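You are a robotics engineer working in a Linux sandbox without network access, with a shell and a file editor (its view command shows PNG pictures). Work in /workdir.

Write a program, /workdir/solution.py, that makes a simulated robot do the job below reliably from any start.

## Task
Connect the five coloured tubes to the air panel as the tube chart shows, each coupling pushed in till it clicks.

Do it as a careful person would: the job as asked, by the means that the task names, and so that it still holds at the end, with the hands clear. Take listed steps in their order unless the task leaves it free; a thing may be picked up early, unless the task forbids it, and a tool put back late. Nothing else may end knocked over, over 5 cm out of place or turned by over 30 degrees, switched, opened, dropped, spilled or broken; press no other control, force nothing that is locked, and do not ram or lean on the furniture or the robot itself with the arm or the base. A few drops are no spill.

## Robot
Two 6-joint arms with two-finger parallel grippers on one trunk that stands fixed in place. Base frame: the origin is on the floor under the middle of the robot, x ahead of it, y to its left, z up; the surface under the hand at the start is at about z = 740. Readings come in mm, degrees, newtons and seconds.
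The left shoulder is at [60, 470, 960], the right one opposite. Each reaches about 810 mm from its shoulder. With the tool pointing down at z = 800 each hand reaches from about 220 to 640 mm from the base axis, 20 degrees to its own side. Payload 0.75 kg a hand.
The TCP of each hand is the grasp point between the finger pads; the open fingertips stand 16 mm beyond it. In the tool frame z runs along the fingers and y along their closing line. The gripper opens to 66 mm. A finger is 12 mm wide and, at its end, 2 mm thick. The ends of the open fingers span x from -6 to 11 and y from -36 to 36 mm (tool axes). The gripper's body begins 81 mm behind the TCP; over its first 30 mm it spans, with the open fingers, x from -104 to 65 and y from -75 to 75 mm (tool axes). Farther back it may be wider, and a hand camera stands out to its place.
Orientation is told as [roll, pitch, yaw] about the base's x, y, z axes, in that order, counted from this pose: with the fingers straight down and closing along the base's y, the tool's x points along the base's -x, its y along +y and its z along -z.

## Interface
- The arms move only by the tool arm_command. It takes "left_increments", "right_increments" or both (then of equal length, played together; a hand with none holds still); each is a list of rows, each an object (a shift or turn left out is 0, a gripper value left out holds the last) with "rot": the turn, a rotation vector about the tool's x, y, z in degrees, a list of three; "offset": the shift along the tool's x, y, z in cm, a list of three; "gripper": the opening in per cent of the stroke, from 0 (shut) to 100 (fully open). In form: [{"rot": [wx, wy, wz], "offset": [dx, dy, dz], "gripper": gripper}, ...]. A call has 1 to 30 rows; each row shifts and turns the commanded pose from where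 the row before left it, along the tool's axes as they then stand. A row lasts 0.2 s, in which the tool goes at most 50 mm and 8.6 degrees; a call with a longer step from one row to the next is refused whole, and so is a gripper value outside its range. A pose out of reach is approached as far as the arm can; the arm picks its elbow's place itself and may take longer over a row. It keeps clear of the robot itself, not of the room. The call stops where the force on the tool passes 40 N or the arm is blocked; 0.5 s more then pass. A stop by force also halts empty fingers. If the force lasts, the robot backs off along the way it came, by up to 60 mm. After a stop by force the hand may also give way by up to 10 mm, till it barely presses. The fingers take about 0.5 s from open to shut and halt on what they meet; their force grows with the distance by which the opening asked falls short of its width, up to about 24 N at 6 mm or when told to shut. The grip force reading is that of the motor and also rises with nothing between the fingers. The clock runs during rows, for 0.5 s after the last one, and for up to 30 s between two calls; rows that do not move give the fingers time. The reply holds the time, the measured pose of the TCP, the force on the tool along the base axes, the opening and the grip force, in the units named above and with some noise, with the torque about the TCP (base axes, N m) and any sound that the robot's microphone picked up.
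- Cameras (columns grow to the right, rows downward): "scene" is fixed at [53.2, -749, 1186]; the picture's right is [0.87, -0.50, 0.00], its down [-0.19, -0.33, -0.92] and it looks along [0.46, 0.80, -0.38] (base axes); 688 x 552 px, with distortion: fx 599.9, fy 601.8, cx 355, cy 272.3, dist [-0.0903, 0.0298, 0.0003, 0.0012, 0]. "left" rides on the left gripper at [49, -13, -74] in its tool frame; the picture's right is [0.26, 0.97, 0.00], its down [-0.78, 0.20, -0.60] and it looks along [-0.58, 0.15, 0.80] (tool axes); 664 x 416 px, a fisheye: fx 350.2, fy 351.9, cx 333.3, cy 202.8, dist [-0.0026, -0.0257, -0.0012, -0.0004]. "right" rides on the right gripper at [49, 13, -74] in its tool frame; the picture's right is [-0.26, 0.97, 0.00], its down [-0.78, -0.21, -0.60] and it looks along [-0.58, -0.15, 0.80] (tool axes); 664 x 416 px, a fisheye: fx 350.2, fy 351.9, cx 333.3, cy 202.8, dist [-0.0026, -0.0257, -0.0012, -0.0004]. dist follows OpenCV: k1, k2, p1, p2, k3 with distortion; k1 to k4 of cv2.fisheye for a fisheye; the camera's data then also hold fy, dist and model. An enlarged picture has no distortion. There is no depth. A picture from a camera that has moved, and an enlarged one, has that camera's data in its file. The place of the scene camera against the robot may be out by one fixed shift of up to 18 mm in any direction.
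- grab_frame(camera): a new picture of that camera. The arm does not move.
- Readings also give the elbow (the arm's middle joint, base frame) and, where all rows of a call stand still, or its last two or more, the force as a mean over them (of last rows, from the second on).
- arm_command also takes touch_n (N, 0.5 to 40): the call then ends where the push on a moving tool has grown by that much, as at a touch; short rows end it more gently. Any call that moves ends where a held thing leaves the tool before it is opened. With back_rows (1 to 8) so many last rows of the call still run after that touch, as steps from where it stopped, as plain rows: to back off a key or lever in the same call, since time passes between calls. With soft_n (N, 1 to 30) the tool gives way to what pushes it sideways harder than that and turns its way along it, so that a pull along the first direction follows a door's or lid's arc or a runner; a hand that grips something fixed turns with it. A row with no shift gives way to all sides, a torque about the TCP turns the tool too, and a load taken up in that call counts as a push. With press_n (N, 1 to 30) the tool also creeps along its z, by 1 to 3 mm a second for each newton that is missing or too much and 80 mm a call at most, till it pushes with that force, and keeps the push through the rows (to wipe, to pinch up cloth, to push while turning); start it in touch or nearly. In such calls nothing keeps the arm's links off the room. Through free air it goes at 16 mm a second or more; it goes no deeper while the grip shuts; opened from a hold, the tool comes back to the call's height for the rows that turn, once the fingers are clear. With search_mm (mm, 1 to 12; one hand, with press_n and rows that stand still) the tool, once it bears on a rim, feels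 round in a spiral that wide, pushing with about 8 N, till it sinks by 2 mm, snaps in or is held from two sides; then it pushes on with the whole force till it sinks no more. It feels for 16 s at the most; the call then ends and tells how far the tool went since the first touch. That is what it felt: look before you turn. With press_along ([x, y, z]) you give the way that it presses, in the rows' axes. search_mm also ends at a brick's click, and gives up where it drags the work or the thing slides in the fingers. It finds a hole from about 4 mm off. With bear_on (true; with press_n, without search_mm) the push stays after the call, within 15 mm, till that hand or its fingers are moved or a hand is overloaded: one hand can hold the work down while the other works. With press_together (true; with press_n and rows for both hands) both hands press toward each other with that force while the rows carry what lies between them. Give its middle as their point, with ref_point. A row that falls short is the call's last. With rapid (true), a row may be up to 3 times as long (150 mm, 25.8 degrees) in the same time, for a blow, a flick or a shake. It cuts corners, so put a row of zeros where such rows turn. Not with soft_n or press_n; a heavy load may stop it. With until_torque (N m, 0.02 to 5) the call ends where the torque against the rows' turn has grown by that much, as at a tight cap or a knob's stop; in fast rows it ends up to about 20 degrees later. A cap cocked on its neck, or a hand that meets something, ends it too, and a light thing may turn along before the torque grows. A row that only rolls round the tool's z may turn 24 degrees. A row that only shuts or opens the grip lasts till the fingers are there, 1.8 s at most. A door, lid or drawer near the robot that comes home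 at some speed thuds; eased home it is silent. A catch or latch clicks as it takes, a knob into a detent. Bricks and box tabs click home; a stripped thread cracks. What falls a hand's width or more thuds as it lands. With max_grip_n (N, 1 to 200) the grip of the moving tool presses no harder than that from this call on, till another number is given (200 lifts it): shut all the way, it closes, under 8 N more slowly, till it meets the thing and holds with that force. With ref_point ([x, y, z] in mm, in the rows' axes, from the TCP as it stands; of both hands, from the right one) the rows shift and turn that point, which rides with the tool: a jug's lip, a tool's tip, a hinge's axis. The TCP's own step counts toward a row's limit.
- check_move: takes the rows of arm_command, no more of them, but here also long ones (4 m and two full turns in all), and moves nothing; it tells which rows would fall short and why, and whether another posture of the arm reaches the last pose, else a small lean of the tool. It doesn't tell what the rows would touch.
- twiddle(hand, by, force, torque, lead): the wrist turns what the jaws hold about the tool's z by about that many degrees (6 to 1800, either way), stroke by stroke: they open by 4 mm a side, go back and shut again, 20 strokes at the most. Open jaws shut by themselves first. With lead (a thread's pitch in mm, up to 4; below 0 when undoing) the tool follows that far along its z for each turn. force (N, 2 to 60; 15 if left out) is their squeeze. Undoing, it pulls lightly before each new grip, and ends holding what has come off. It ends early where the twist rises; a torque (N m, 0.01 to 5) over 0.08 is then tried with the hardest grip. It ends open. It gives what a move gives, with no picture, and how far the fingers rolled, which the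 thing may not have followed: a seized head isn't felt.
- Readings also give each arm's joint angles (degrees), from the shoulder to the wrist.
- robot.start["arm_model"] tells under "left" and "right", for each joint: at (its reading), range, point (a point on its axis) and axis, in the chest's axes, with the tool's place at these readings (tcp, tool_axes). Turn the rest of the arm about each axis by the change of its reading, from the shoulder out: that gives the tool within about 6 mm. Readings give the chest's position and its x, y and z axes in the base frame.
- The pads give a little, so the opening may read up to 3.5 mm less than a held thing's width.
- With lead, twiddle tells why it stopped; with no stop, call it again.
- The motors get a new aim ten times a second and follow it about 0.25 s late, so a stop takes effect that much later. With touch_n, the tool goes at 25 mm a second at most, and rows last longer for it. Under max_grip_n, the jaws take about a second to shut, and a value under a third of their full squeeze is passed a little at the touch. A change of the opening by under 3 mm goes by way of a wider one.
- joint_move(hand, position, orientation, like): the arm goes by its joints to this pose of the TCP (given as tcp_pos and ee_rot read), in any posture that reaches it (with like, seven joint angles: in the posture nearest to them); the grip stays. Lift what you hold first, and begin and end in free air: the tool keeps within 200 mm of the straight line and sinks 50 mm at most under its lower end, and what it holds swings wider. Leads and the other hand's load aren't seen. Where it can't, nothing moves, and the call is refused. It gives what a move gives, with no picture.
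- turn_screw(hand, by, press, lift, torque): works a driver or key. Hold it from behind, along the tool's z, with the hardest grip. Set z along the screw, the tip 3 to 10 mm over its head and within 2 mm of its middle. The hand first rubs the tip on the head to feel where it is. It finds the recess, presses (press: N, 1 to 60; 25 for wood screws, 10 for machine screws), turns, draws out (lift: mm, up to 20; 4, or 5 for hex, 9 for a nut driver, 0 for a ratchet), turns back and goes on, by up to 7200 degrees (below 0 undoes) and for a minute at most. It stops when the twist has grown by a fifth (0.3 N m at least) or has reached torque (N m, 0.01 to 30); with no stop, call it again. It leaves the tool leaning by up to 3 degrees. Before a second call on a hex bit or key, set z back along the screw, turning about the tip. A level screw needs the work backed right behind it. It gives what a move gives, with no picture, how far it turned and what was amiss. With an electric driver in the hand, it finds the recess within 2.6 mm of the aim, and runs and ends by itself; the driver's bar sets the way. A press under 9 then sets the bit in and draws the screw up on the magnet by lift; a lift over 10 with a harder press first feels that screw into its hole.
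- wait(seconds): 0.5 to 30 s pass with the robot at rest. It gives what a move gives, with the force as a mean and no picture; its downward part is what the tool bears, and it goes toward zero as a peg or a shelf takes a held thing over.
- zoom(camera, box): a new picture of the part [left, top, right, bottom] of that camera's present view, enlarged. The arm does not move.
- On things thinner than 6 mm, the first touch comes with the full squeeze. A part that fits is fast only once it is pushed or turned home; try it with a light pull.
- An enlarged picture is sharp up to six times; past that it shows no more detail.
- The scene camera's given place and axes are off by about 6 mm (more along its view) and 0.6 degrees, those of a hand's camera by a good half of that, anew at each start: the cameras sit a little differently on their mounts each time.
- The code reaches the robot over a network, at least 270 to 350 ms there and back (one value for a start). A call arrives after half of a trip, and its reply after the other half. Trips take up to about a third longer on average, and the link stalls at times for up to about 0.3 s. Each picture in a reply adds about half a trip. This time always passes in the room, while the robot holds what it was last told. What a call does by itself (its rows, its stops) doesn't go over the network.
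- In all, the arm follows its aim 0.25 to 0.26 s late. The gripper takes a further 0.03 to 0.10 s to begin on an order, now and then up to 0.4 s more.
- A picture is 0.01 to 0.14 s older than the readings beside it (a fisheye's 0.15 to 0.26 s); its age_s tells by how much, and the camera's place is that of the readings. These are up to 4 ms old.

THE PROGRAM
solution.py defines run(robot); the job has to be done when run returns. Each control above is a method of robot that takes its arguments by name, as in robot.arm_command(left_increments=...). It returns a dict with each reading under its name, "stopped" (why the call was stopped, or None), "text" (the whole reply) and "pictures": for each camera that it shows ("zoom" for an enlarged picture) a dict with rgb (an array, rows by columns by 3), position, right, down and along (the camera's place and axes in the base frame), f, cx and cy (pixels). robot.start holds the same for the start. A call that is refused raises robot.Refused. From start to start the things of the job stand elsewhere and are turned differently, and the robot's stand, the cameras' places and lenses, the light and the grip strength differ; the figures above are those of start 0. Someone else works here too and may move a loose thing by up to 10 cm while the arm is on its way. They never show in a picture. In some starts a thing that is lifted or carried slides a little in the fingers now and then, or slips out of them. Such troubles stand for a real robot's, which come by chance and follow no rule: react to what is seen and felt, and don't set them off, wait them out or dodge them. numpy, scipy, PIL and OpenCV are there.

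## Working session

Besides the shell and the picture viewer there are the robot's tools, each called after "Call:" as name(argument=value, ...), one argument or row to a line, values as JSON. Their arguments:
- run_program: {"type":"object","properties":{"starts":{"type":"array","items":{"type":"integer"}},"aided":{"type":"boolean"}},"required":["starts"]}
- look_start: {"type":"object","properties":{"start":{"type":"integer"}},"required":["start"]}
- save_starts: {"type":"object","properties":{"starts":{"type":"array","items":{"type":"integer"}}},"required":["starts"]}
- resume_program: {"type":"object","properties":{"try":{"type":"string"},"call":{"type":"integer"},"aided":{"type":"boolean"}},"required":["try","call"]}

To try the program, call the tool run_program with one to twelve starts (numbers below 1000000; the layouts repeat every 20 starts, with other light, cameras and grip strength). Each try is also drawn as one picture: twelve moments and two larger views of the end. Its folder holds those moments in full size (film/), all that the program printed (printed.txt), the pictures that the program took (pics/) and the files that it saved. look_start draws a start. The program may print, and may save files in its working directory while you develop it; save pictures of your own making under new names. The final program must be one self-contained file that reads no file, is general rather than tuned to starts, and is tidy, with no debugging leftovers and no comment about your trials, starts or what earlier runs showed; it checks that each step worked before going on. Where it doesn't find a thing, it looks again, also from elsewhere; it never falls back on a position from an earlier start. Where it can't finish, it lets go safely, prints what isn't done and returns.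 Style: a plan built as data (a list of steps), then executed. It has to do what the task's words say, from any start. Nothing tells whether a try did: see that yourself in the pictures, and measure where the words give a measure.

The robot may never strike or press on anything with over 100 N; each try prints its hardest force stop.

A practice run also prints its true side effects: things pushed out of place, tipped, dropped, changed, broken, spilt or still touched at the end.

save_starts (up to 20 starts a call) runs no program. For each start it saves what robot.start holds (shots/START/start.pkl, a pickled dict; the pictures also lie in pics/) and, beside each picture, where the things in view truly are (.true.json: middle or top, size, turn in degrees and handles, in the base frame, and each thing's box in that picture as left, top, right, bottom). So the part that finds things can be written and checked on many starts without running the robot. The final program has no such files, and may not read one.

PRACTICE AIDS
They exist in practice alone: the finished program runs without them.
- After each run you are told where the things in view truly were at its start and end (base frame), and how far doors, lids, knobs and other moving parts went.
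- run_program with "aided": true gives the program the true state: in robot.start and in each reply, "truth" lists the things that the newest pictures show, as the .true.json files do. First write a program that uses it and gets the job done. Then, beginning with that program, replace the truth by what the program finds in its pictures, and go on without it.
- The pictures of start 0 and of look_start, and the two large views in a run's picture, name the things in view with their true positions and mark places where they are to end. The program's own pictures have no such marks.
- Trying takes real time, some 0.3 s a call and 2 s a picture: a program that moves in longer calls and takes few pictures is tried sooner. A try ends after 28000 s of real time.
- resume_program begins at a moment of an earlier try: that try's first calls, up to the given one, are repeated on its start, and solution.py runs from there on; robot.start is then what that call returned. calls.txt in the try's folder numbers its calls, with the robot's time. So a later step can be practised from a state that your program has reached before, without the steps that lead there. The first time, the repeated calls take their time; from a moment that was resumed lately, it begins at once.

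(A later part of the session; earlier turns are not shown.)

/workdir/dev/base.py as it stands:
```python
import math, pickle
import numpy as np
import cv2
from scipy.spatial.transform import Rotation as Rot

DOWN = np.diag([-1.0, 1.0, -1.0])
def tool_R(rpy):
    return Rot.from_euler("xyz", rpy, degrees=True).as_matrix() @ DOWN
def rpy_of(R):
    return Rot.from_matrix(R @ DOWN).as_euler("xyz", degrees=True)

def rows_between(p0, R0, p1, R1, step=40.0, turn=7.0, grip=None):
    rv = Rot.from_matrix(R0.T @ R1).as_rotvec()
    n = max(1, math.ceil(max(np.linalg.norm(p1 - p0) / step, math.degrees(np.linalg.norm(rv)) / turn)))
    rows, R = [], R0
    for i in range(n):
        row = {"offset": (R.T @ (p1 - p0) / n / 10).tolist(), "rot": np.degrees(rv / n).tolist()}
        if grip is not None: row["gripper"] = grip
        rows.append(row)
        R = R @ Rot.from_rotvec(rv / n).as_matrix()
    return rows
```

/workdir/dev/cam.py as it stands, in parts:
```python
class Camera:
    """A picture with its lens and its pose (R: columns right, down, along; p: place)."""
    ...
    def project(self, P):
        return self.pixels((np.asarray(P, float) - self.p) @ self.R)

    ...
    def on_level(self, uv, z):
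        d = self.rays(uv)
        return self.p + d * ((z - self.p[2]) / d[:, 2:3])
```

```bash
cd /workdir; cut -c1-150 runs/003_start0/printed.txt | head -20; cat > dev/sheet.py <<'EOF'
import sys, cv2, numpy as np, glob
def sheet(ims, cols=2, w=None, out='v/a.png'):
    if w: ims=[cv2.resize(i,(w,round(i.shape[0]*w/i.shape[1])),interpolation=cv2.INTER_AREA) for i in ims]
    W=max(i.shape[1] for i in ims); rows=[]
    for k in range(0,len(ims),cols):
        row=ims[k:k+cols]; H=max(i.shape[0] for i in row)
        row=[cv2.copyMakeBorder(i,0,H-i.shape[0],0,W-i.shape[1],cv2.BORDER_CONSTANT) for i in row]
        while len(row)<cols: row.append(np.zeros((H,W,3),np.uint8))
        rows.append(np.hstack(row))
    cv2.imwrite(out,np.vstack(rows))
if __name__=='__main__':
    cols,w=int(sys.argv[1]),int(sys.argv[2])
    ims=[]
    for f in sys.argv[3:]:
        i=cv2.imread(f); cv2.putText(i,f.split('/')[-1][:-4],(5,20),0,0.6,(0,255,255),2); ims.append(i)
    sheet(ims,cols,w or None)
EOF
ls runs/003_start0/pics/*.png | xargs -n1 basename | tr '\n' ' '; python3 dev/sheet.py 3 600 $(ls runs/003_start0/pics/*.png | tail -9)
```

```text
go         t=6.4 cmd=[485.2 128.3 816.2] [  0. -25.  -4.] pos=[485.5, 125.5, 821.8] [-0.7, -24.9, -3.4] F=[1.3, -0.2, 1.0] w=46.0 g=0.0 stop=None []
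still      t=7.7 cmd=[485.2 128.3 816.2] [  0. -25.  -4.] pos=[485.7, 125.3, 820.9] [-0.6, -25.0, -3.6] F=[0.1, 0.2, 0.3] w=46.0 g=0.1 stop=None []
still      t=9.0 cmd=[485.2 128.3 816.2] [  0. -25.  -4.] pos=[485.6, 125.4, 820.5] [-0.5, -25.0, -3.6] F=[0.1, 0.7, 1.3] w=46.0 g=0.2 stop=None []
still      t=10.3 cmd=[485.2 128.3 816.2] [  0. -25.  -4.] pos=[485.4, 125.7, 820.2] [-0.5, -25.0, -3.6] F=[-0.8, 0.0, 1.2] w=46.0 g=0.0 stop=None []
still      t=15.5 cmd=[485.2 128.3 816.2] [  0. -25.  -4.] pos=[485.1, 125.9, 819.2] [-0.5, -24.9, -3.7] F=[-0.3, 0.2, 1.3] w=46.0 g=0.1 stop=None []
small      t=16.7 cmd=[486.2 128.3 816.2] [  0. -25.  -4.] pos=[485.1, 125.9, 819.1] [-0.4, -24.9, -3.7] F=[-0.9, 1.7, 1.2] w=46.0 g=0.0 stop=None []
small      t=17.7 cmd=[487.2 128.3 816.2] [  0. -25.  -4.] pos=[485.1, 126.1, 818.1] [-0.3, -24.8, -3.8] F=[-0.9, 2.5, 0.9] w=46.0 g=0.0 stop=None []
small      t=18.8 cmd=[488.2 128.3 816.2] [  0. -25.  -4.] pos=[485.3, 126.7, 817.3] [-0.2, -24.7, -4.0] F=[-2.5, 3.4, 0.6] w=46.0 g=0.1 stop=None []
small      t=19.8 cmd=[487.2 128.3 816.2] [  0. -25.  -4.] pos=[485.4, 126.6, 817.4] [-0.2, -24.7, -3.9] F=[-1.2, 0.5, 1.2] w=46.0 g=0.0 stop=None []
small      t=20.9 cmd=[486.2 128.3 816.2] [  0. -25.  -4.] pos=[485.4, 126.6, 817.3] [-0.3, -24.7, -3.8] F=[0.2, -0.2, 0.6] w=46.0 g=0.1 stop=None []
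small      t=22.0 cmd=[485.2 128.3 816.2] [  0. -25.  -4.] pos=[485.4, 126.7, 817.1] [-0.3, -24.7, -3.7] F=[0.5, -1.7, 0.6] w=46.0 g=0.0 stop=None []
small      t=23.2 cmd=[484.2 128.3 816.2] [  0. -25.  -4.] pos=[485.2, 126.8, 817.0] [-0.3, -24.7, -3.6] F=[1.1, -0.8, 0.4] w=46.0 g=0.1 stop=None []
small      t=24.3 cmd=[484.2 129.3 816.2] [  0. -25.  -4.] pos=[484.2, 128.2, 815.3] [-0.1, -24.5, -3.8] F=[2.0, -2.2, -0.1] w=46.0 g=0.0 stop=None []
small      t=25.4 cmd=[484.2 130.3 816.2] [  0. -25.  -4.] pos=[484.0, 128.3, 815.2] [-0.1, -24.5, -3.8] F=[3.0, -2.3, 0.7] w=46.0 g=0.1 stop=None []
small      t=26.4 cmd=[484.2 129.3 816.2] [  0. -25.  -4.] pos=[483.9, 128.4, 815.0] [-0.1, -24.5, -3.8] F=[1.6, -1.2, 0.1] w=46.0 g=0.0 stop=None []
small      t=27.5 cmd=[484.2 128.3 816.2] [  0. -25.  -4.] pos=[483.8, 128.4, 815.0] [-0.1, -24.5, -3.8] F=[0.3, 0.8, 0.6] w=46.0 g=0.0 stop=None []
small      t=28.5 cmd=[484.2 127.3 816.2] [  0. -25.  -4.] pos=[483.8, 128.4, 815.0] [-0.1, -24.5, -3.8] F=[-0.1, 0.1, -0.2] w=46.0 g=0.1 stop=None []
small      t=29.7 cmd=[484.2 127.3 817.2] [  0. -25.  -4.] pos=[483.0, 127.1, 814.9] [-0.2, -24.5, -3.8] F=[-1.2, 0.5, 0.3] w=46.0 g=0.1 stop=None []
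small      t=30.8 cmd=[484.2 127.3 818.2] [  0. -25.  -4.] pos=[483.0, 127.2, 814.9] [-0.1, -24.5, -3.8] F=[0.4, 0.9, -0.2] w=46.0 g=0.0 stop=None []
small      t=31.8 cmd=[484.2 127.3 817.2] [  0. -25.  -4.] pos=[483.0, 127.2, 815.0] [-0.1, -24.5, -3.8] F=[0.7, -1.0, 0.9] w=46.0 g=0.1 stop=None []
000_left.png 000_right.png 000_scene.png 001_zoom.png 002_zoom.png 003_zoom.png 004_zoom.png 005_zoom.png 006_zoom.png 007_zoom.png 036_left.png 039_left.png 042_left.png 046_left.png 048_left.png 049_zoom.png 052_left.png 053_scene.png 054_zoom.png 
```

View /workdir/v/a.png

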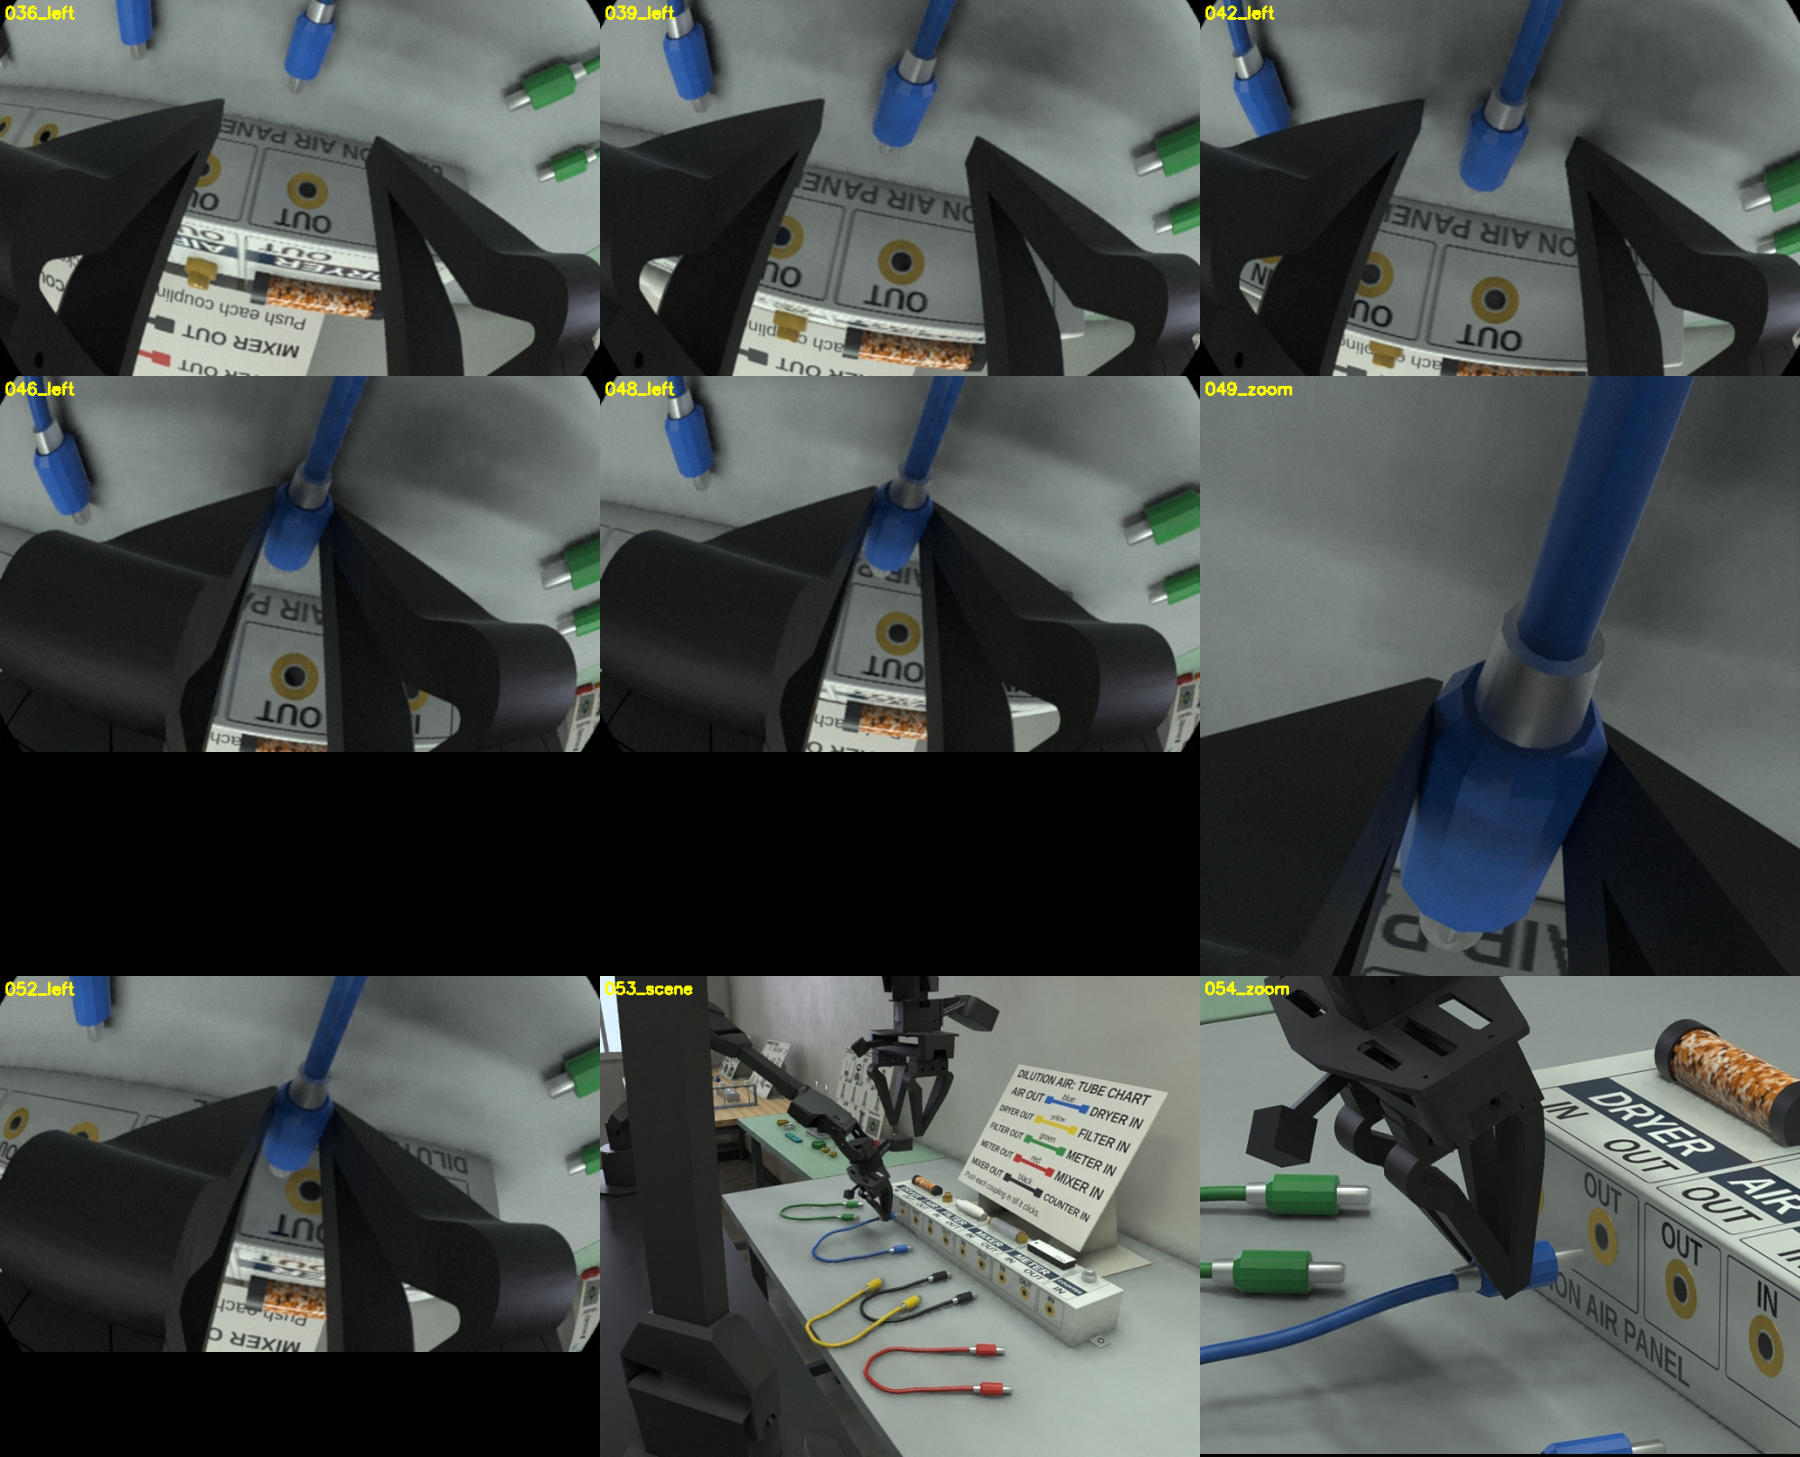

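```bash
cd /workdir; cat > dev/t3.py <<'EOF'
exec(open('dev/base.py').read()); exec(open('dev/cam.py').read())
from scipy.optimize import least_squares
import sys; sys.path.insert(0,'dev'); from sheet import sheet
L=pickle.load(open('runs/003_start0/log.pkl','rb'))
Z=[Camera(r['pictures']['zoom']) for t,r in L if t=='scenezoom']
truth=L[0][1]['truth']
# control points: centroids of the coloured bodies
obs=[]
for zi,z in enumerate(Z):
    hsv=cv2.cvtColor(z.rgb,cv2.COLOR_RGB2HSV)
    for t in truth:
        if 'coupling' not in t['name']: continue
        a=np.radians(t['yaw']+90); d=np.array([np.cos(a),np.sin(a),0]); P=np.array(t['centre'])-1.0*d
        uv=z.project(P)
        if not(40<uv[0]<650 and 30<uv[1]<520): continue
        col=t['name'].split()[0]; H,S,V=[hsv[...,i].astype(int) for i in range(3)]
        m={'blue':(abs(H-110)<12)&(S>110),'red':((H<8)|(H>170))&(S>110),'green':(abs(H-68)<15)&(S>110),'yellow':(abs(H-25)<8)&(S>130),'black':V<0}[col].astype(np.uint8)
        r=int(5*z.f[0]/np.linalg.norm(P-z.p))
        m=cv2.morphologyEx(m,cv2.MORPH_OPEN,cv2.getStructuringElement(cv2.MORPH_ELLIPSE,(2*r+1,2*r+1)))
        n,lab,st,ce=cv2.connectedComponentsWithStats(m)
        if n<2: continue
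        k=1+np.argmin(np.linalg.norm(ce[1:]-uv,axis=1))
        if np.linalg.norm(ce[k]-uv)<70 and st[k,0]>0 and st[k,1]>0 and st[k,0]+st[k,2]<688 and st[k,1]+st[k,3]<548: obs.append((zi,P,ce[k])); print(zi,col,(ce[k]-uv).round(1))
R0,p0=Z[0].R.copy(),Z[0].p.copy()
def setp(x):
    for z in Z: z.R=Rot.from_rotvec(x[:3]).as_matrix()@R0; z.p=p0+x[3:]
def res(x):
    setp(x); return np.r_[np.concatenate([Z[zi].project(P)-uv for zi,P,uv in obs]),x[:3]/0.01,x[3:]/12]
s=least_squares(res,np.zeros(6),x_scale=[.01]*3+[10]*3); print(np.degrees(s.x[:3]),s.x[3:],s.fun.round(1)); setp(s.x)
rings=[]
for zi,z in enumerate(Z[:4]):
    hsv=cv2.cvtColor(z.rgb,cv2.COLOR_RGB2HSV); H,S,V=[hsv[...,i].astype(int) for i in range(3)]
    m=((abs(H-24)<9)&(S>100)).astype(np.uint8)
    cs,hi=cv2.findContours(m,cv2.RETR_CCOMP,cv2.CHAIN_APPROX_NONE)
    for c,h in zip(cs,hi[0]):
        if h[2]>=0 and h[3]<0 and len(c)>80 and cv2.contourArea(cs[h[2]])>100:
            e=cv2.fitEllipse(c); P=z.on_level([e[0]],779)[0]; print(zi,np.round(e[0],1),np.round(e[1],1),P.round(1)); rings.append((zi,e[0]))
pickle.dump((Z and [(z.rgb,z.R,z.p,z.f,z.c) for z in Z],rings),open('dev/scenecal.pkl','wb'))
sheet([z.rgb[...,::-1] for z in Z[:4]],2,None)
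EOF
python3 dev/t3.py
```

```text
4 blue [-0.3 30.1]
4 blue [-0.  28.4]
4 yellow [ 6.9 21.2]
5 red [-19.5  22.2]
5 red [-21.3  19.5]
6 blue [-0.5 30. ]
[-0.47075645 -1.09651585 -0.13086106] [-18.92483747 -11.49283922  16.41883792] [ 1.2 -1.5 -1.   1.2 -2.5  2.3  0.8  2.7  0.2 -3.   1.4 -1.6 -0.8 -1.9
 -0.2 -1.6 -1.   1.4]
0 [486.2 494.9] [37.8 74.4] [553.  -17.6 779. ]
0 [379.7 423.7] [34.7 70.8] [552.5  37.4 779. ]
0 [282.1 358.5] [31.8 68.1] [551.9  92.2 779. ]
0 [192.2 298.6] [29.1 65. ] [551.3 146.7 779. ]
0 [109.2 243.1] [26.8 62.5] [550.8 201.2 779. ]
1 [341.3 447.9] [45.8 82.8] [ 554.4 -127.5  779. ]
1 [213.8 362.8] [41.8 78.5] [553.8 -72.3 779. ]
1 [ 97.8 285.4] [37.6 74.1] [553.2 -17.3 779. ]
2 [338. 435.] [55.7 92.6] [ 555.6 -238.4  779. ]
2 [183.1 331.6] [50.3 86.9] [ 555.  -182.9  779. ]
2 [ 43.5 238.5] [45.5 81.8] [ 554.4 -127.6  779. ]
3 [151.8 309.2] [60.5 97.5] [ 556.3 -294.   779. ]
```

View /workdir/v/a.png

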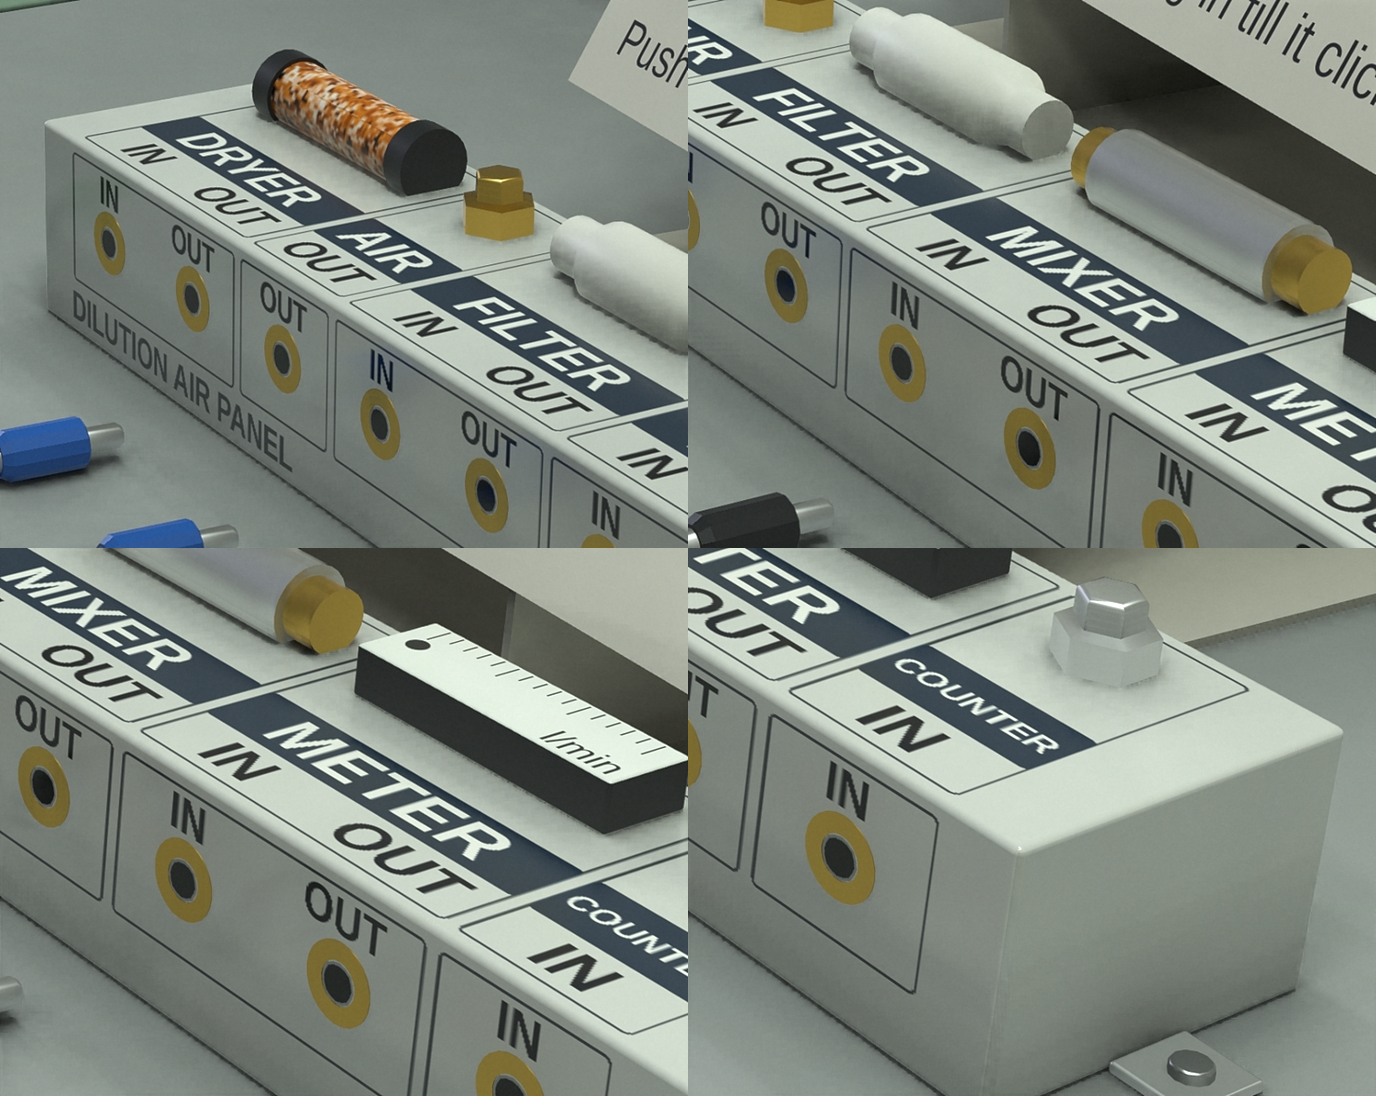

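```bash
cd /workdir; cat > dev/t4.py <<'EOF'
src=open('dev/t3.py').read().replace("print(","(lambda *a:0)(")
exec(src)
# panel frame: a = into the panel, b = to the left, h = up; origin on the table under the middle of the port row
def frame(x):
    y=x[8]; return np.array([x[6],x[7],740.]),Rot.from_rotvec([0,0,y]).as_matrix()
idx=[4,3,2,1,0,6,5,4,8,7,6,9]
bottom=[(0,(51,314)),(0,(250,459)),(0,(365,541)),(3,(3,332)),(3,(150,443)),(3,(275,540))]
top=[(3,(331,304)),(0,(46,123))]
def res2(x):
    setp(x[:6]); o,R=frame(x); r=[Z[zi].project(P)-uv for zi,P,uv in obs]
    r+=[3*(Z[zi].project(o+R@[0,(4.5-i)*55,x[9]])-uv) for (zi,uv),i in zip(rings,idx)]
    for zi,uv in bottom: r.append([3*((Z[zi].on_level([uv],740)[0]-o)@R)[0]])
    r.append(Z[3].project(o+R@[0,-x[10],x[11]])-top[0][1]); r.append(Z[0].project(o+R@[0,x[10],x[11]])-top[1][1])
    r.append(Z[3].project(o+R@[x[12],-x[10],x[11]])-[654,184]); r.append(Z[3].project(o+R@[x[12],-x[10],0])-[608,441])
    return np.r_[np.concatenate(r),x[:3]/0.01,x[3:6]/12]
s=least_squares(res2,np.r_[s.x,553,-45,0,39,295,66,100],x_scale=[.01]*3+[10]*5+[.01,1,1,1,1]); print(s.x.round(3)); print(s.fun.round(1)); res2(s.x); o,R=frame(s.x); Ht=s.x[11]
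def rect(fn,b0,b1,v0,v1,k=8):
    B,V=np.meshgrid(np.arange(b0,b1,-1/k),np.arange(v0,v1,-1/k)); P=o+fn(B,V)@R.T; out=np.zeros(B.shape+(3,),np.uint8)
    for z in Z[:4]:
        uv=z.project(P).astype(np.float32); ok=(uv[...,0]>0)&(uv[...,0]<687)&(uv[...,1]>0)&(uv[...,1]<547)
        out[ok]=cv2.remap(z.rgb,uv,None,cv2.INTER_CUBIC)[ok]
    return out[...,::-1].copy()
front=lambda B,V:np.stack([0*B,B,V],-1); topf=lambda B,V:np.stack([V,B,0*B+Ht],-1)
ims=[]
for b0,b1 in((-100,-305),):
  for fn,v0,v1 in((topf,60,-3),(front,70,-3)):
    im=rect(fn,b0,b1,v0,v1)
    for v in range(0,int(v0),5): y=int((v0-v)*8); cv2.line(im,(0,y),(14,y),(0,0,255)); cv2.putText(im,str(v),(15,y+4),0,.4,(0,0,255))
    for b in range(b0,b1,-10): xx=int((b0-b)*8); cv2.line(im,(xx,0),(xx,14),(0,0,255)); cv2.putText(im,str(b),(xx-14,26),0,.4,(0,0,255))
    ims.append(im)
sheet(ims,1)
f=rect(front,305,-305,70,-3); t=rect(topf,305,-305,100,-3); cv2.imwrite('v/front.png',f); cv2.imwrite('v/top.png',t)
g=f.mean(2)
def dips(p,c0,sg):
    from scipy.signal import find_peaks
    return [round(c0+sg*i/8,1) for i in find_peaks(-p,prominence=14)[0]]
print('front lines b',dips(g[int((70-24)*8):int((70-19)*8)].mean(0),305,-1))
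for b in (-205,-175,-120,-45,100,215): print('front lines h',b,dips(g[:,int((305-b)*8)-8:int((305-b)*8)+8].mean(1),70,-1))
g=t.mean(2); print('top lines b',dips(g[int((100-21)*8):int((100-19.5)*8)].mean(0),305,-1))
for b in (-268,-214,-104,6,171): 
    p=g[:,int((305-b)*8)-4:int((305-b)*8)+4].mean(1); d=np.nonzero(p[400:]<90)[0]+400; print('strip',b,100-d.min()/8,100-d.max()/8,dips(p,100,-1))
EOF
python3 dev/t4.py
```

```text
[ 3.00000e-03 -7.00000e-03  5.00000e-03 -1.37400e+00 -8.70800e+00
  5.18400e+00  5.51837e+02 -4.56300e+01  7.00000e-03  3.68560e+01
  2.95682e+02  6.43060e+01  9.68160e+01]
[  2.1  -4.1  -0.4  -2.3  -8.8   1.8   3.5   1.2   1.    0.8   2.4  -4.1
   0.1   0.3  -0.3   1.8  -0.8   2.9  -1.5   3.4  -2.    4.4   1.3  -0.4
   0.5   0.8   0.    1.8   1.5  -3.7   1.1  -1.9   1.   -0.7   1.7  -5.1
  -7.4 -10.3  -9.8  19.9  13.8   7.    3.8   0.4  -6.7  -1.2  -1.5   0.9
  -1.3  -7.4   0.3  -0.7   0.5  -0.1  -0.7   0.4]
front lines b [np.float64(271.9), np.float64(166.8), np.float64(162.4), np.float64(111.8), np.float64(107.2), np.float64(2.1), np.float64(-2.4), np.float64(-107.8), np.float64(-112.2), np.float64(-217.5), np.float64(-222.4), np.float64(-272.8)]
front lines h -205 [np.float64(67.8), np.float64(60.0), np.float64(56.6), np.float64(15.9)]
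front lines h -175 [np.float64(67.9), np.float64(60.1), np.float64(15.9)]
front lines h -120 [np.float64(68.0), np.float64(60.2), np.float64(16.0)]
front lines h -45 [np.float64(68.1), np.float64(60.4), np.float64(16.2), np.float64(-2.4)]
front lines h 100 [np.float64(68.5), np.float64(60.8), np.float64(16.5), np.float64(-2.2)]
front lines h 215 [np.float64(68.8), np.float64(61.0), np.float64(16.9), np.float64(10.1), np.float64(-1.9)]
top lines b [np.float64(275.4), np.float64(257.0), np.float64(251.9), np.float64(243.5), np.float64(240.0), np.float64(210.6), np.float64(202.9), np.float64(197.6), np.float64(189.2), np.float64(185.6), np.float64(181.4), np.float64(169.2), np.float64(164.6), np.float64(155.0), np.float64(147.6), np.float64(142.1), np.float64(133.9), np.float64(130.5), np.float64(125.5), np.float64(115.9), np.float64(113.8), np.float64(109.4), np.float64(91.1), np.float64(86.1), np.float64(77.8), np.float64(44.2), np.float64(37.6), np.float64(32.2), np.float64(23.0), np.float64(20.1), np.float64(15.1), np.float64(3.4), np.float64(-1.1), np.float64(-19.9), np.float64(-24.1), np.float64(-33.1), np.float64(-66.5), np.float64(-72.2), np.float64(-78.2), np.float64(-86.4), np.float64(-90.2), np.float64(-95.4), np.float64(-107.0), np.float64(-111.5), np.float64(-130.6), np.float64(-134.4), np.float64(-143.9), np.float64(-177.9), np.float64(-188.6), np.float64(-198.4), np.float64(-200.8), np.float64(-217.2), np.float64(-222.1), np.float64(-239.5), np.float64(-244.6), np.float64(-253.2), np.float64(-272.6)]
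strip -268 47.125 4.25 [np.float64(95.0), np.float64(77.2), np.float64(46.9), np.float64(37.9), np.float64(35.9), np.float64(25.5), np.float64(8.0), np.float64(4.4)]
strip -214 47.25 4.375 [np.float64(95.2), np.float64(74.1), np.float64(46.9), np.float64(4.5)]
strip -104 47.625 4.75 [np.float64(83.8), np.float64(47.2), np.float64(4.9)]
strip 6 47.875 5.125 [np.float64(85.2), np.float64(47.6), np.float64(26.6), np.float64(21.5), np.float64(5.2)]
strip 171 48.375 5.5 [np.float64(76.9), np.float64(48.0), np.float64(5.6)]
```

View /workdir/v/a.png

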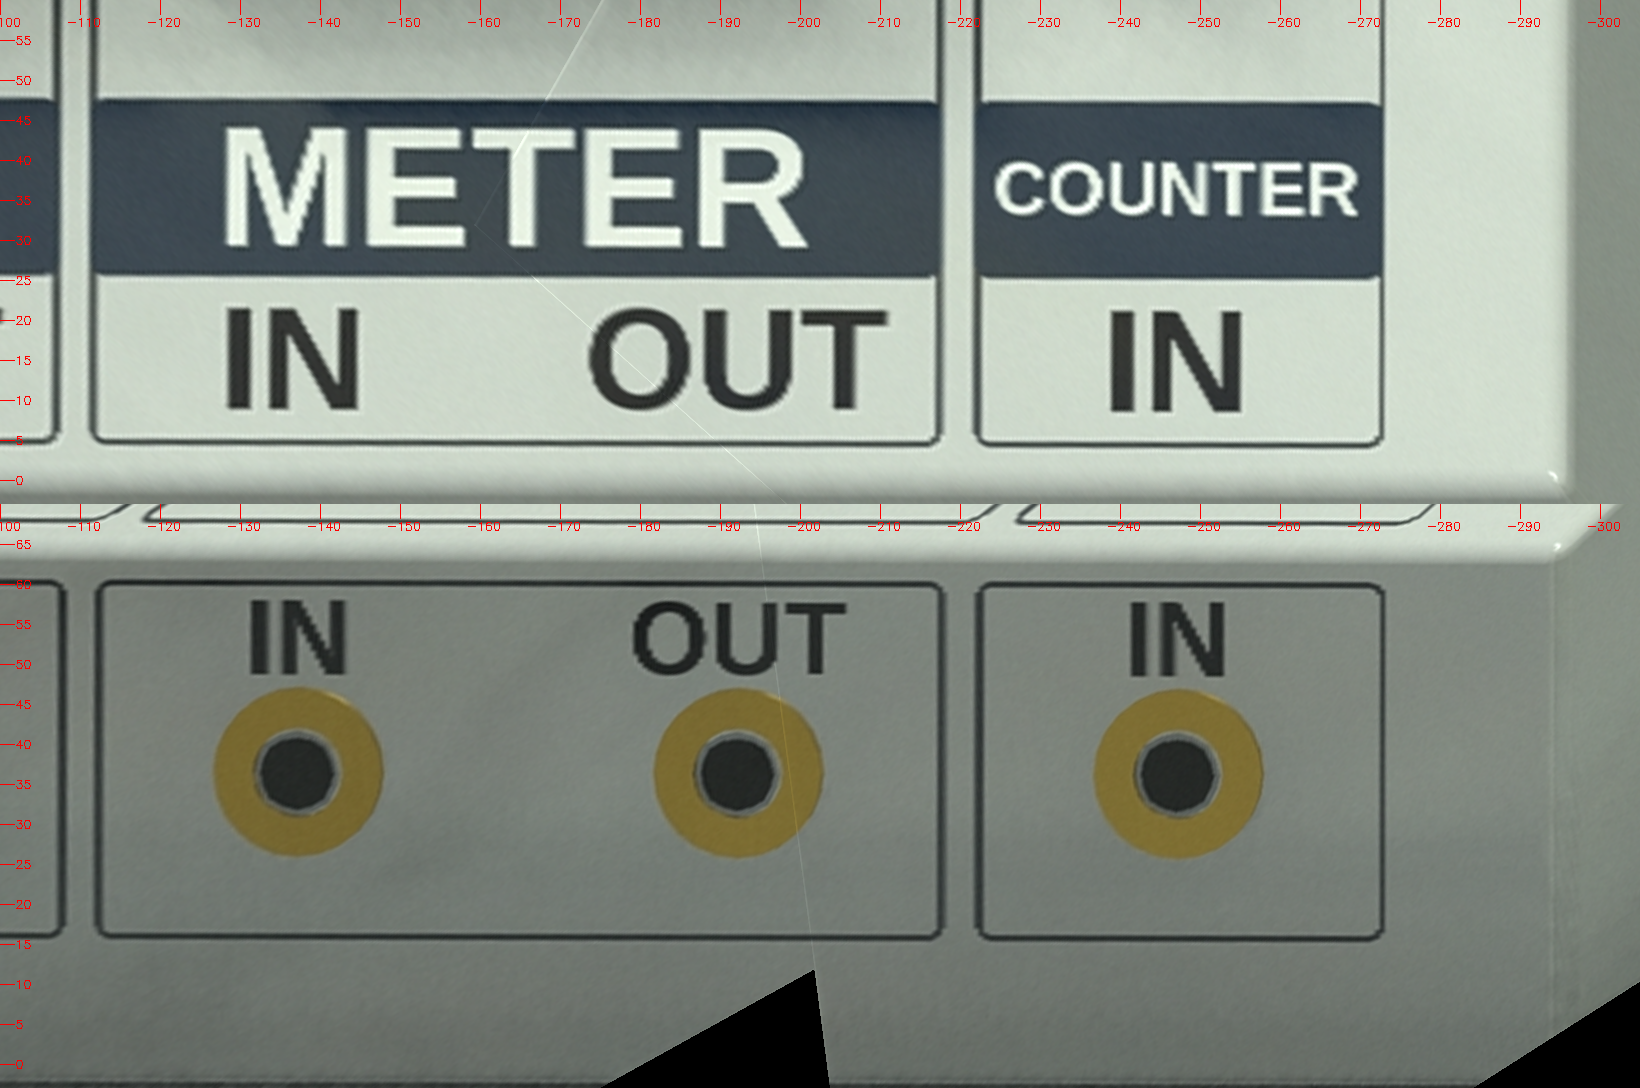

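```bash
cd /workdir; cat > dev/t5.py <<'EOF'
exec(open('dev/base.py').read()); exec(open('dev/cam.py').read())
import time
MOD=[2,1,2,2,2,1]
def strips():
    e=275-55*np.r_[0,np.cumsum(MOD)]; return [(a-2.3,b+2.3) for a,b in zip(e[:-1],e[1:])]
def find(cam):
    k=2.5
    A,B=np.meshgrid(np.arange(0,70,k),np.arange(-295,295,k),indexing='ij'); T=np.ones(A.shape,np.float32)
    for l,r in strips(): T[(A>25)&(A<47)&(B<l)&(B>r)]=0
    T=T[:22]
    g=np.log(cv2.GaussianBlur(cam.rgb.astype(np.float32).mean(2),(0,0),0.8)+8)
    best=(-1,)
    for yaw in np.radians(np.arange(-30,30.1,1)):
        R=Rot.from_rotvec([0,0,yaw]).as_matrix()
        a,b=np.arange(400,800,k),np.arange(-650,650,k)
        A,B=np.meshgrid(a,b,indexing='ij'); P=np.stack([A,B,0*A+806],-1)@R.T
        im=cv2.remap(g,cam.project(P).astype(np.float32),None,cv2.INTER_LINEAR,borderMode=cv2.BORDER_REPLICATE)
        s=cv2.matchTemplate(im,T,cv2.TM_CCOEFF); i,j=np.unravel_index(s.argmax(),s.shape)
        if s[i,j]>best[0]: best=(s[i,j]/T.size,(R@[a[i],b[j]+295,0])[:2].round(),round(np.degrees(yaw))); best=(s[i,j],)+best[1:]
    return best
out={}
for s in range(20):
    S=pickle.load(open(f'shots/{s}/start.pkl','rb'))
    r=[find(Camera(S['pictures'][c])) for c in ('scene','left','right')]
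    print(s,*[f"{x[0]:5.0f} {x[1]} {x[2]:3d} |" for x in r]); out[s]=r
pickle.dump(out,open('dev/coarse.pkl','wb'))
EOF
time python3 dev/t5.py
```

```text
0   448 [633. -78.]  -5 |   637 [ 456. -287.]   9 |   833 [505. 329.]  -3 |
1   497 [540. -38.]   0 |   893 [ 460. -331.]   3 |  1042 [504. 312.]  -5 |
2   624 [ 490. -581.] -30 |   728 [ 454. -252.]   8 |   708 [421. 333.]  -3 |
3   352 [592. -50.]   0 |   675 [ 458. -276.]   5 |   788 [616. 272.]  -8 |
4   472 [585.  15.]   0 |   815 [ 470. -300.]   7 |   813 [463. 301.]  -7 |
5   564 [ 425. -370.]  -2 |   767 [ 455. -278.]  10 |  1205 [502. 338.]  -2 |
6   495 [539.  47.]   1 |  1065 [ 446. -325.]   4 |   585 [435. 311.]  -6 |
7   644 [613. 223.] -13 |   627 [ 500. -304.]   6 |   804 [558. -24.] -21 |
8   392 [ 571. -230.] -10 |   694 [ 467. -221.]  14 |   757 [463. 204.] -14 |
9   514 [650. -14.]   1 |   916 [ 516. -245.]  13 |   998 [504. 312.]  -5 |
10   453 [ 431. -363.]  -1 |   966 [ 457. -316.]   5 |  1152 [531. 319.]  -4 |
11   566 [637. -68.]  -3 |  1244 [ 440. -304.]   7 |   789 [470. 308.]  -6 |
12   442 [522.   5.]   0 |   905 [ 424. -326.]   4 |   770 [465. 211.] -14 |
13   436 [548. -42.]   0 |   784 [ 451. -253.]  10 |   837 [552. 299.]  -6 |
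14   571 [595.  13.]   2 |  1103 [ 400. -355.]   0 |   716 [453. 250.] -10 |
15   465 [540.   1.]  -1 |   961 [ 459. -324.]   4 |  1048 [512. 312.]  -5 |
16   463 [579. 218.]   1 |   938 [ 451. -288.]   9 |   927 [502. 304.]  -6 |
17   528 [ 582. -102.]   1 |   855 [ 472. -307.]   6 |   902 [549. 290.]  -7 |
18   515 [ 585. -152.]   0 |   868 [ 464. -323.]   4 |   852 [483.  38.] -18 |
19   628 [ 567. -150.]  -1 |  1041 [ 428. -333.]   3 |   807 [512. 295.]  -7 |
real	0m17.724s
user	0m17.605s
sys	0m0.232s
```

```bash
cd /workdir; cat > dev/t5.py <<'EOF'
exec(open('dev/base.py').read()); exec(open('dev/cam.py').read())
MOD=[2,1,2,2,2,1]
EDGES=275-55*np.r_[0,np.cumsum(MOD)]
def band(im,a0,a1,k,axis=0):
    n=max(1,round((a1-a0)/k)); s=cv2.blur(im,(1,n) if axis==0 else (n,1),borderType=cv2.BORDER_REPLICATE)
    return np.roll(s,-round((a0+a1)/2/k),axis)
def find(cam):
    k=2.5
    rgb=cv2.GaussianBlur(cam.rgb.astype(np.float32),(0,0),0.7)
    g=np.log(rgb.mean(2)+8); yel=(np.minimum(rgb[...,0],rgb[...,1])-rgb[...,2])/(rgb.sum(2)+30)
    best=(-1,)
    a,b=np.arange(400,800,k),np.arange(-650,650,k); A,B=np.meshgrid(a,b,indexing='ij')
    for yaw in np.radians(np.arange(-20,20.1,1)):
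        R=Rot.from_rotvec([0,0,yaw]).as_matrix()
        P=np.stack([A,B,0*A+806],-1)@R.T
        im=cv2.remap(g,cam.project(P).astype(np.float32),None,cv2.INTER_LINEAR)
        strip=band(im,26,46,k)
        ridge=np.clip(np.minimum(band(im,0,24,k),band(im,49,56,k))-strip,0,0.35)/0.35
        gap=np.clip(strip-np.maximum(band(strip,4,10,k,1),band(strip,-10,-4,k,1)),0,0.3)/0.3
        gap=cv2.dilate(gap,np.ones((1,3)))
        P[...,2]=779
        y=cv2.remap(yel,cam.project(P).astype(np.float32),None,cv2.INTER_LINEAR); y=band(y,-10,10,k)
        ring=np.clip(band(y,-10,10,k,1)-np.maximum(band(y,15,35,k,1),band(y,-35,-15,k,1)),0,0.06)/0.06
        ring=cv2.dilate(ring,np.ones((3,3)))
        sh=lambda m,d:np.roll(m,-round(d/k),1)
        s=10*band(ridge,-275,275,k,1)-band(ridge,280,335,k,1)-band(ridge,-335,-280,k,1)+sum(sh(gap,e) for e in EDGES[1:-1])+sum(sh(ring,(4.5-i)*55) for i in range(10))-sh(ring,302.5)-sh(ring,-302.5)
        s[:,:130]=0; s[:,-130:]=0; s[-25:]=0
        i,j=np.unravel_index(s.argmax(),s.shape)
        if s[i,j]>best[0]: best=(s[i,j],(R@[a[i],b[j],0])[:2].round(),round(np.degrees(yaw)))
    return best
out={}
for s in range(20):
    S=pickle.load(open(f'shots/{s}/start.pkl','rb'))
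    r=[find(Camera(S['pictures'][c])) for c in ('scene','left','right')]
    print(s,*[f"{x[0]:5.1f} {x[1]} {x[2]:3d} |" for x in r]); out[s]=r
pickle.dump(out,open('dev/coarse.pkl','wb'))
EOF
time python3 dev/t5.py
```

```text
0  18.3 [540. -62.]   0 |  13.2 [588.  35.]   0 |  10.7 [524. -44.]   4 |
1  16.9 [542. -38.]   0 |   9.8 [566. -59.]   8 |   8.8 [526. -56.]   1 |
2  14.7 [552. -48.]   0 |  10.0 [568.   5.]  -1 |  15.3 [565. -68.]   2 |
3  16.8 [552. -58.]   0 |  12.9 [571. -40.]   1 |  10.3 [566. -40.]   1 |
4  14.8 [545.  20.]   0 |  12.9 [590.  18.]   3 |  10.1 [ 583. -190.]   6 |
5  15.4 [485. -90.]   0 |  10.6 [475. 190.]   5 |  11.8 [ 487. -107.]  -2 |
6  14.8 [539.  49.]   1 |  13.6 [548.  65.]  -5 |  12.8 [539.  53.]  -1 |
7  20.0 [ 548. -125.]  -1 |  12.1 [ 561. -100.]   2 |  11.2 [ 519. -106.]   6 |
8  12.6 [480. -72.]   0 |   9.0 [489. 250.]   4 |  13.0 [ 515. -267.]  -1 |
9  18.2 [565. -88.]   0 |  11.2 [544. -93.]   1 |   9.9 [ 536. -105.]   3 |
10  17.1 [ 535. -102.]   0 |   7.8 [ 554. -114.]   4 |  10.1 [ 538. -102.]  -1 |
11  15.3 [560.  28.]   0 |  13.8 [574.  28.]   2 |  11.6 [ 542. -200.]   0 |
12  15.3 [525.   5.]   0 |  11.2 [518.   6.]  -1 |  11.6 [ 569. -221.]   5 |
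13  15.5 [510. -42.]   0 |  10.3 [498. -41.]   1 |  13.0 [509. -64.]   1 |
14  15.7 [555.  14.]   2 |  12.2 [543.   6.]  -1 |  13.2 [ 545. -122.]   3 |
15  18.2 [500.   5.]   0 |  10.8 [495.  21.]   1 |  10.1 [500.  -6.]   1 |
16  17.2 [498. -28.]   0 |  12.3 [494. -38.]   2 |  13.5 [488. -30.]   0 |
17  15.5 [ 542. -101.]   1 |  10.5 [542. -92.]   0 |  10.4 [ 563. -100.]  -1 |
18  13.8 [ 543. -161.]   1 |   8.8 [ 550. -147.]  -1 |  10.2 [ 537. -351.]  -3 |
19  16.6 [490.  -6.]  -1 |   9.6 [497.  50.]  -2 |  11.4 [498. -10.]   0 |
real	0m23.549s
user	0m22.684s
sys	0m1.010s
```

```bash
cd /workdir; cat > dev/kin.py <<'EOF'
class Chain:
    """An arm's kinematics, from the model that the robot gives."""

    def __init__(self, start, hand):
        m = start["arm_model"][hand]
        self.used = [i for i, axis in enumerate(m["axis"]) if np.linalg.norm(axis) > 0.5]
        axes = np.array(start["chest axes"], float).T
        origin = np.array(start["chest position"], float)
        self.at = np.radians(m["at"])[self.used]
        self.range = np.radians(m["range"])[self.used]
        self.points = np.array(m["point"], float)[self.used] @ axes.T + origin
        self.axes = np.array(m["axis"], float)[self.used] @ axes.T
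        self.axes /= np.linalg.norm(self.axes, axis=1, keepdims=True)
        self.tcp = axes @ m["tcp"] + origin
        self.tool = Rot.from_matrix(axes @ np.array(m["tool_axes"]).T).as_matrix()

    def forward(self, q):
        R, t = np.eye(3), np.zeros(3)
        points, axes = [], []
        for p, a, angle in zip(self.points, self.axes, q - self.at):
            points.append(R @ p + t)
            axes.append(R @ a)
            turn = cv2.Rodrigues(a * angle)[0]
            t = t + R @ (p - turn @ p)
            R = R @ turn
        p = R @ self.tcp + t
        axes = np.array(axes)
        return p, R @ self.tool, np.vstack([np.cross(axes, p - np.array(points)).T, axes.T])

    def inverse(self, p, R, q):
        q = np.array(q, float)
        weight = np.array([1, 1, 1, 200, 200, 200.0])
        for _ in range(60):
            p1, R1, J = self.forward(q)
            e = np.r_[p - p1, cv2.Rodrigues(R @ R1.T)[0].ravel()] * weight
            if np.abs(e).max() < 0.01:
                return q
            J = J * weight[:, None]
            step = np.linalg.solve(J.T @ J + 25 * np.eye(6), J.T @ e)
            q = np.clip(q + step * min(1, 0.4 / np.abs(step).max()), self.range[:, 0], self.range[:, 1])
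        return None
EOF
cat > dev/t6.py <<'EOF'
exec(open('dev/base.py').read()); exec(open('dev/kin.py').read())
import re
np.set_printoptions(precision=2,suppress=True,linewidth=200)
S=pickle.load(open('shots/0/start.pkl','rb')); C=Chain(S,'left')
L=[(t,r) for t,r in pickle.load(open('runs/003_start0/log.pkl','rb')) if 't' in r]
lines=[l for l in open('runs/003_start0/printed.txt') if 'cmd=' in l]
for (t,r),l in list(zip(L,lines))[:23]:
    m=re.search(r'cmd=\[(.*?)\] \[(.*?)\]',l); p=np.array(m[1].split(),float); R=tool_R(np.array(m[2].split(),float))
    q=np.radians(r['left_joint angles'])[C.used]; pf,Rf,J=C.forward(q)
    qr=C.inverse(np.array(r['left_tcp_pos']),tool_R(r['left_ee_rot']),q); qc=C.inverse(p,R,q)
    print(t,'fk err',pf-r['left_tcp_pos'],'cmd-read',np.degrees(qc-qr),'q',np.degrees(qr))
print(J)
EOF
python3 dev/t6.py
```

```text
go fk err [ 0.09 -0.11 -0.01] cmd-read [-0.05  0.38  0.58 -0.96 -0.56  0.41] q [ 44.61  36.8   85.79 -24.4   40.36  57.37]
still fk err [0.4  0.29 0.25] cmd-read [-0.08  0.26  0.58 -0.75 -0.42  0.37] q [ 44.64  36.92  85.79 -24.62  40.22  57.41]
still fk err [0.08 0.61 0.1 ] cmd-read [-0.11  0.2   0.59 -0.64 -0.48  0.24] q [ 44.67  36.98  85.78 -24.73  40.28  57.54]
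still fk err [0.28 0.31 0.4 ] cmd-read [-0.1   0.23  0.48 -0.59 -0.39  0.19] q [ 44.66  36.95  85.9  -24.77  40.19  57.58]
still fk err [0.4  0.28 0.45] cmd-read [-0.07  0.17  0.39 -0.7  -0.27  0.35] q [ 44.63  37.01  85.98 -24.67  40.07  57.43]
small fk err [0.13 0.4  0.08] cmd-read [-0.19  0.24  0.24 -0.53 -0.32  0.1 ] q [ 44.66  37.05  85.92 -24.75  40.18  57.51]
small fk err [ 0.38 -0.05  0.68] cmd-read [-0.25  0.23  0.06 -0.5  -0.28  0.06] q [ 44.64  37.18  85.87 -24.7   40.21  57.38]
small fk err [0.42 0.16 0.45] cmd-read [-0.24  0.27 -0.17 -0.52 -0.17  0.21] q [ 44.55  37.25  85.88 -24.59  40.17  57.06]
small fk err [0.32 0.26 0.35] cmd-read [-0.17  0.13  0.12 -0.59 -0.32  0.27] q [ 44.56  37.28  85.81 -24.61  40.25  57.17]
small fk err [ 0.14  0.43 -0.5 ] cmd-read [-0.07  0.03  0.3  -0.71 -0.3   0.39] q [ 44.54  37.27  85.85 -24.57  40.16  57.22]
small fk err [ 0.14  0.33 -0.3 ] cmd-read [ 0.01 -0.11  0.52 -0.75 -0.38  0.42] q [ 44.55  37.29  85.85 -24.62  40.18  57.36]
small fk err [ 0.52  0.34 -0.12] cmd-read [ 0.07 -0.22  0.71 -0.77 -0.46  0.43] q [ 44.57  37.28  85.89 -24.68  40.19  57.52]
small fk err [-0.05  0.33 -0.53] cmd-read [ 0.03 -0.33  0.59 -0.82 -0.48  0.55] q [ 44.52  37.28  86.22 -24.66  40.09  57.37]
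small fk err [ 0.15  0.23 -0.43] cmd-read [-0.06 -0.42  0.74 -0.82 -0.56  0.48] q [ 44.53  37.26  86.28 -24.68  40.05  57.41]
small fk err [-0.    0.38  0.17] cmd-read [ 0.03 -0.31  0.48 -0.77 -0.4   0.48] q [ 44.53  37.26  86.33 -24.7   40.01  57.44]
small fk err [0.1  0.38 0.17] cmd-read [ 0.1  -0.18  0.24 -0.74 -0.27  0.49] q [ 44.54  37.24  86.35 -24.71  40.    57.45]
small fk err [0.28 0.49 0.25] cmd-read [ 0.19 -0.07  0.02 -0.71 -0.15  0.52] q [ 44.54  37.24  86.35 -24.71  40.    57.45]
small fk err [-0.12  0.31  0.35] cmd-read [ 0.04 -0.2   0.03 -0.68  0.    0.33] q [ 44.68  37.27  86.32 -24.68  39.97  57.56]
small fk err [-0.27  0.52  0.27] cmd-read [ 0.02 -0.34  0.06 -0.53  0.01  0.17] q [ 44.71  37.3   86.27 -24.76  40.09  57.63]
small fk err [0.16 0.09 0.71] cmd-read [ 0.02 -0.22  0.08 -0.61 -0.12  0.26] q [ 44.71  37.29  86.27 -24.75  40.1   57.63]
small fk err [0.26 0.19 0.71] cmd-read [ 0.   -0.11  0.1  -0.66 -0.25  0.33] q [ 44.72  37.29  86.27 -24.76  40.1   57.65]
small fk err [0.16 0.09 0.71] cmd-read [ 0.02 -0.    0.13 -0.74 -0.36  0.44] q [ 44.71  37.29  86.27 -24.75  40.1   57.63]
go fk err [-0.35  0.72 -0.58] cmd-read [-0.15  0.47  0.46 -0.92 -0.49  0.51] q [ 44.71  41.88  86.34 -27.78  35.31  61.47]
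[[-344.58 -130.5  -260.96  -95.73  -74.55    0.  ]
 [-425.05  129.12  258.2   -49.18  180.62    0.11]
 [  -0.   -544.51 -299.86  -42.38  -41.37   -0.  ]
 [   0.      0.7     0.7    -0.56    0.83   -0.42]
 [   0.      0.71    0.71    0.55    0.43    0.03]
 [  -1.      0.     -0.      0.62    0.37    0.91]]
```

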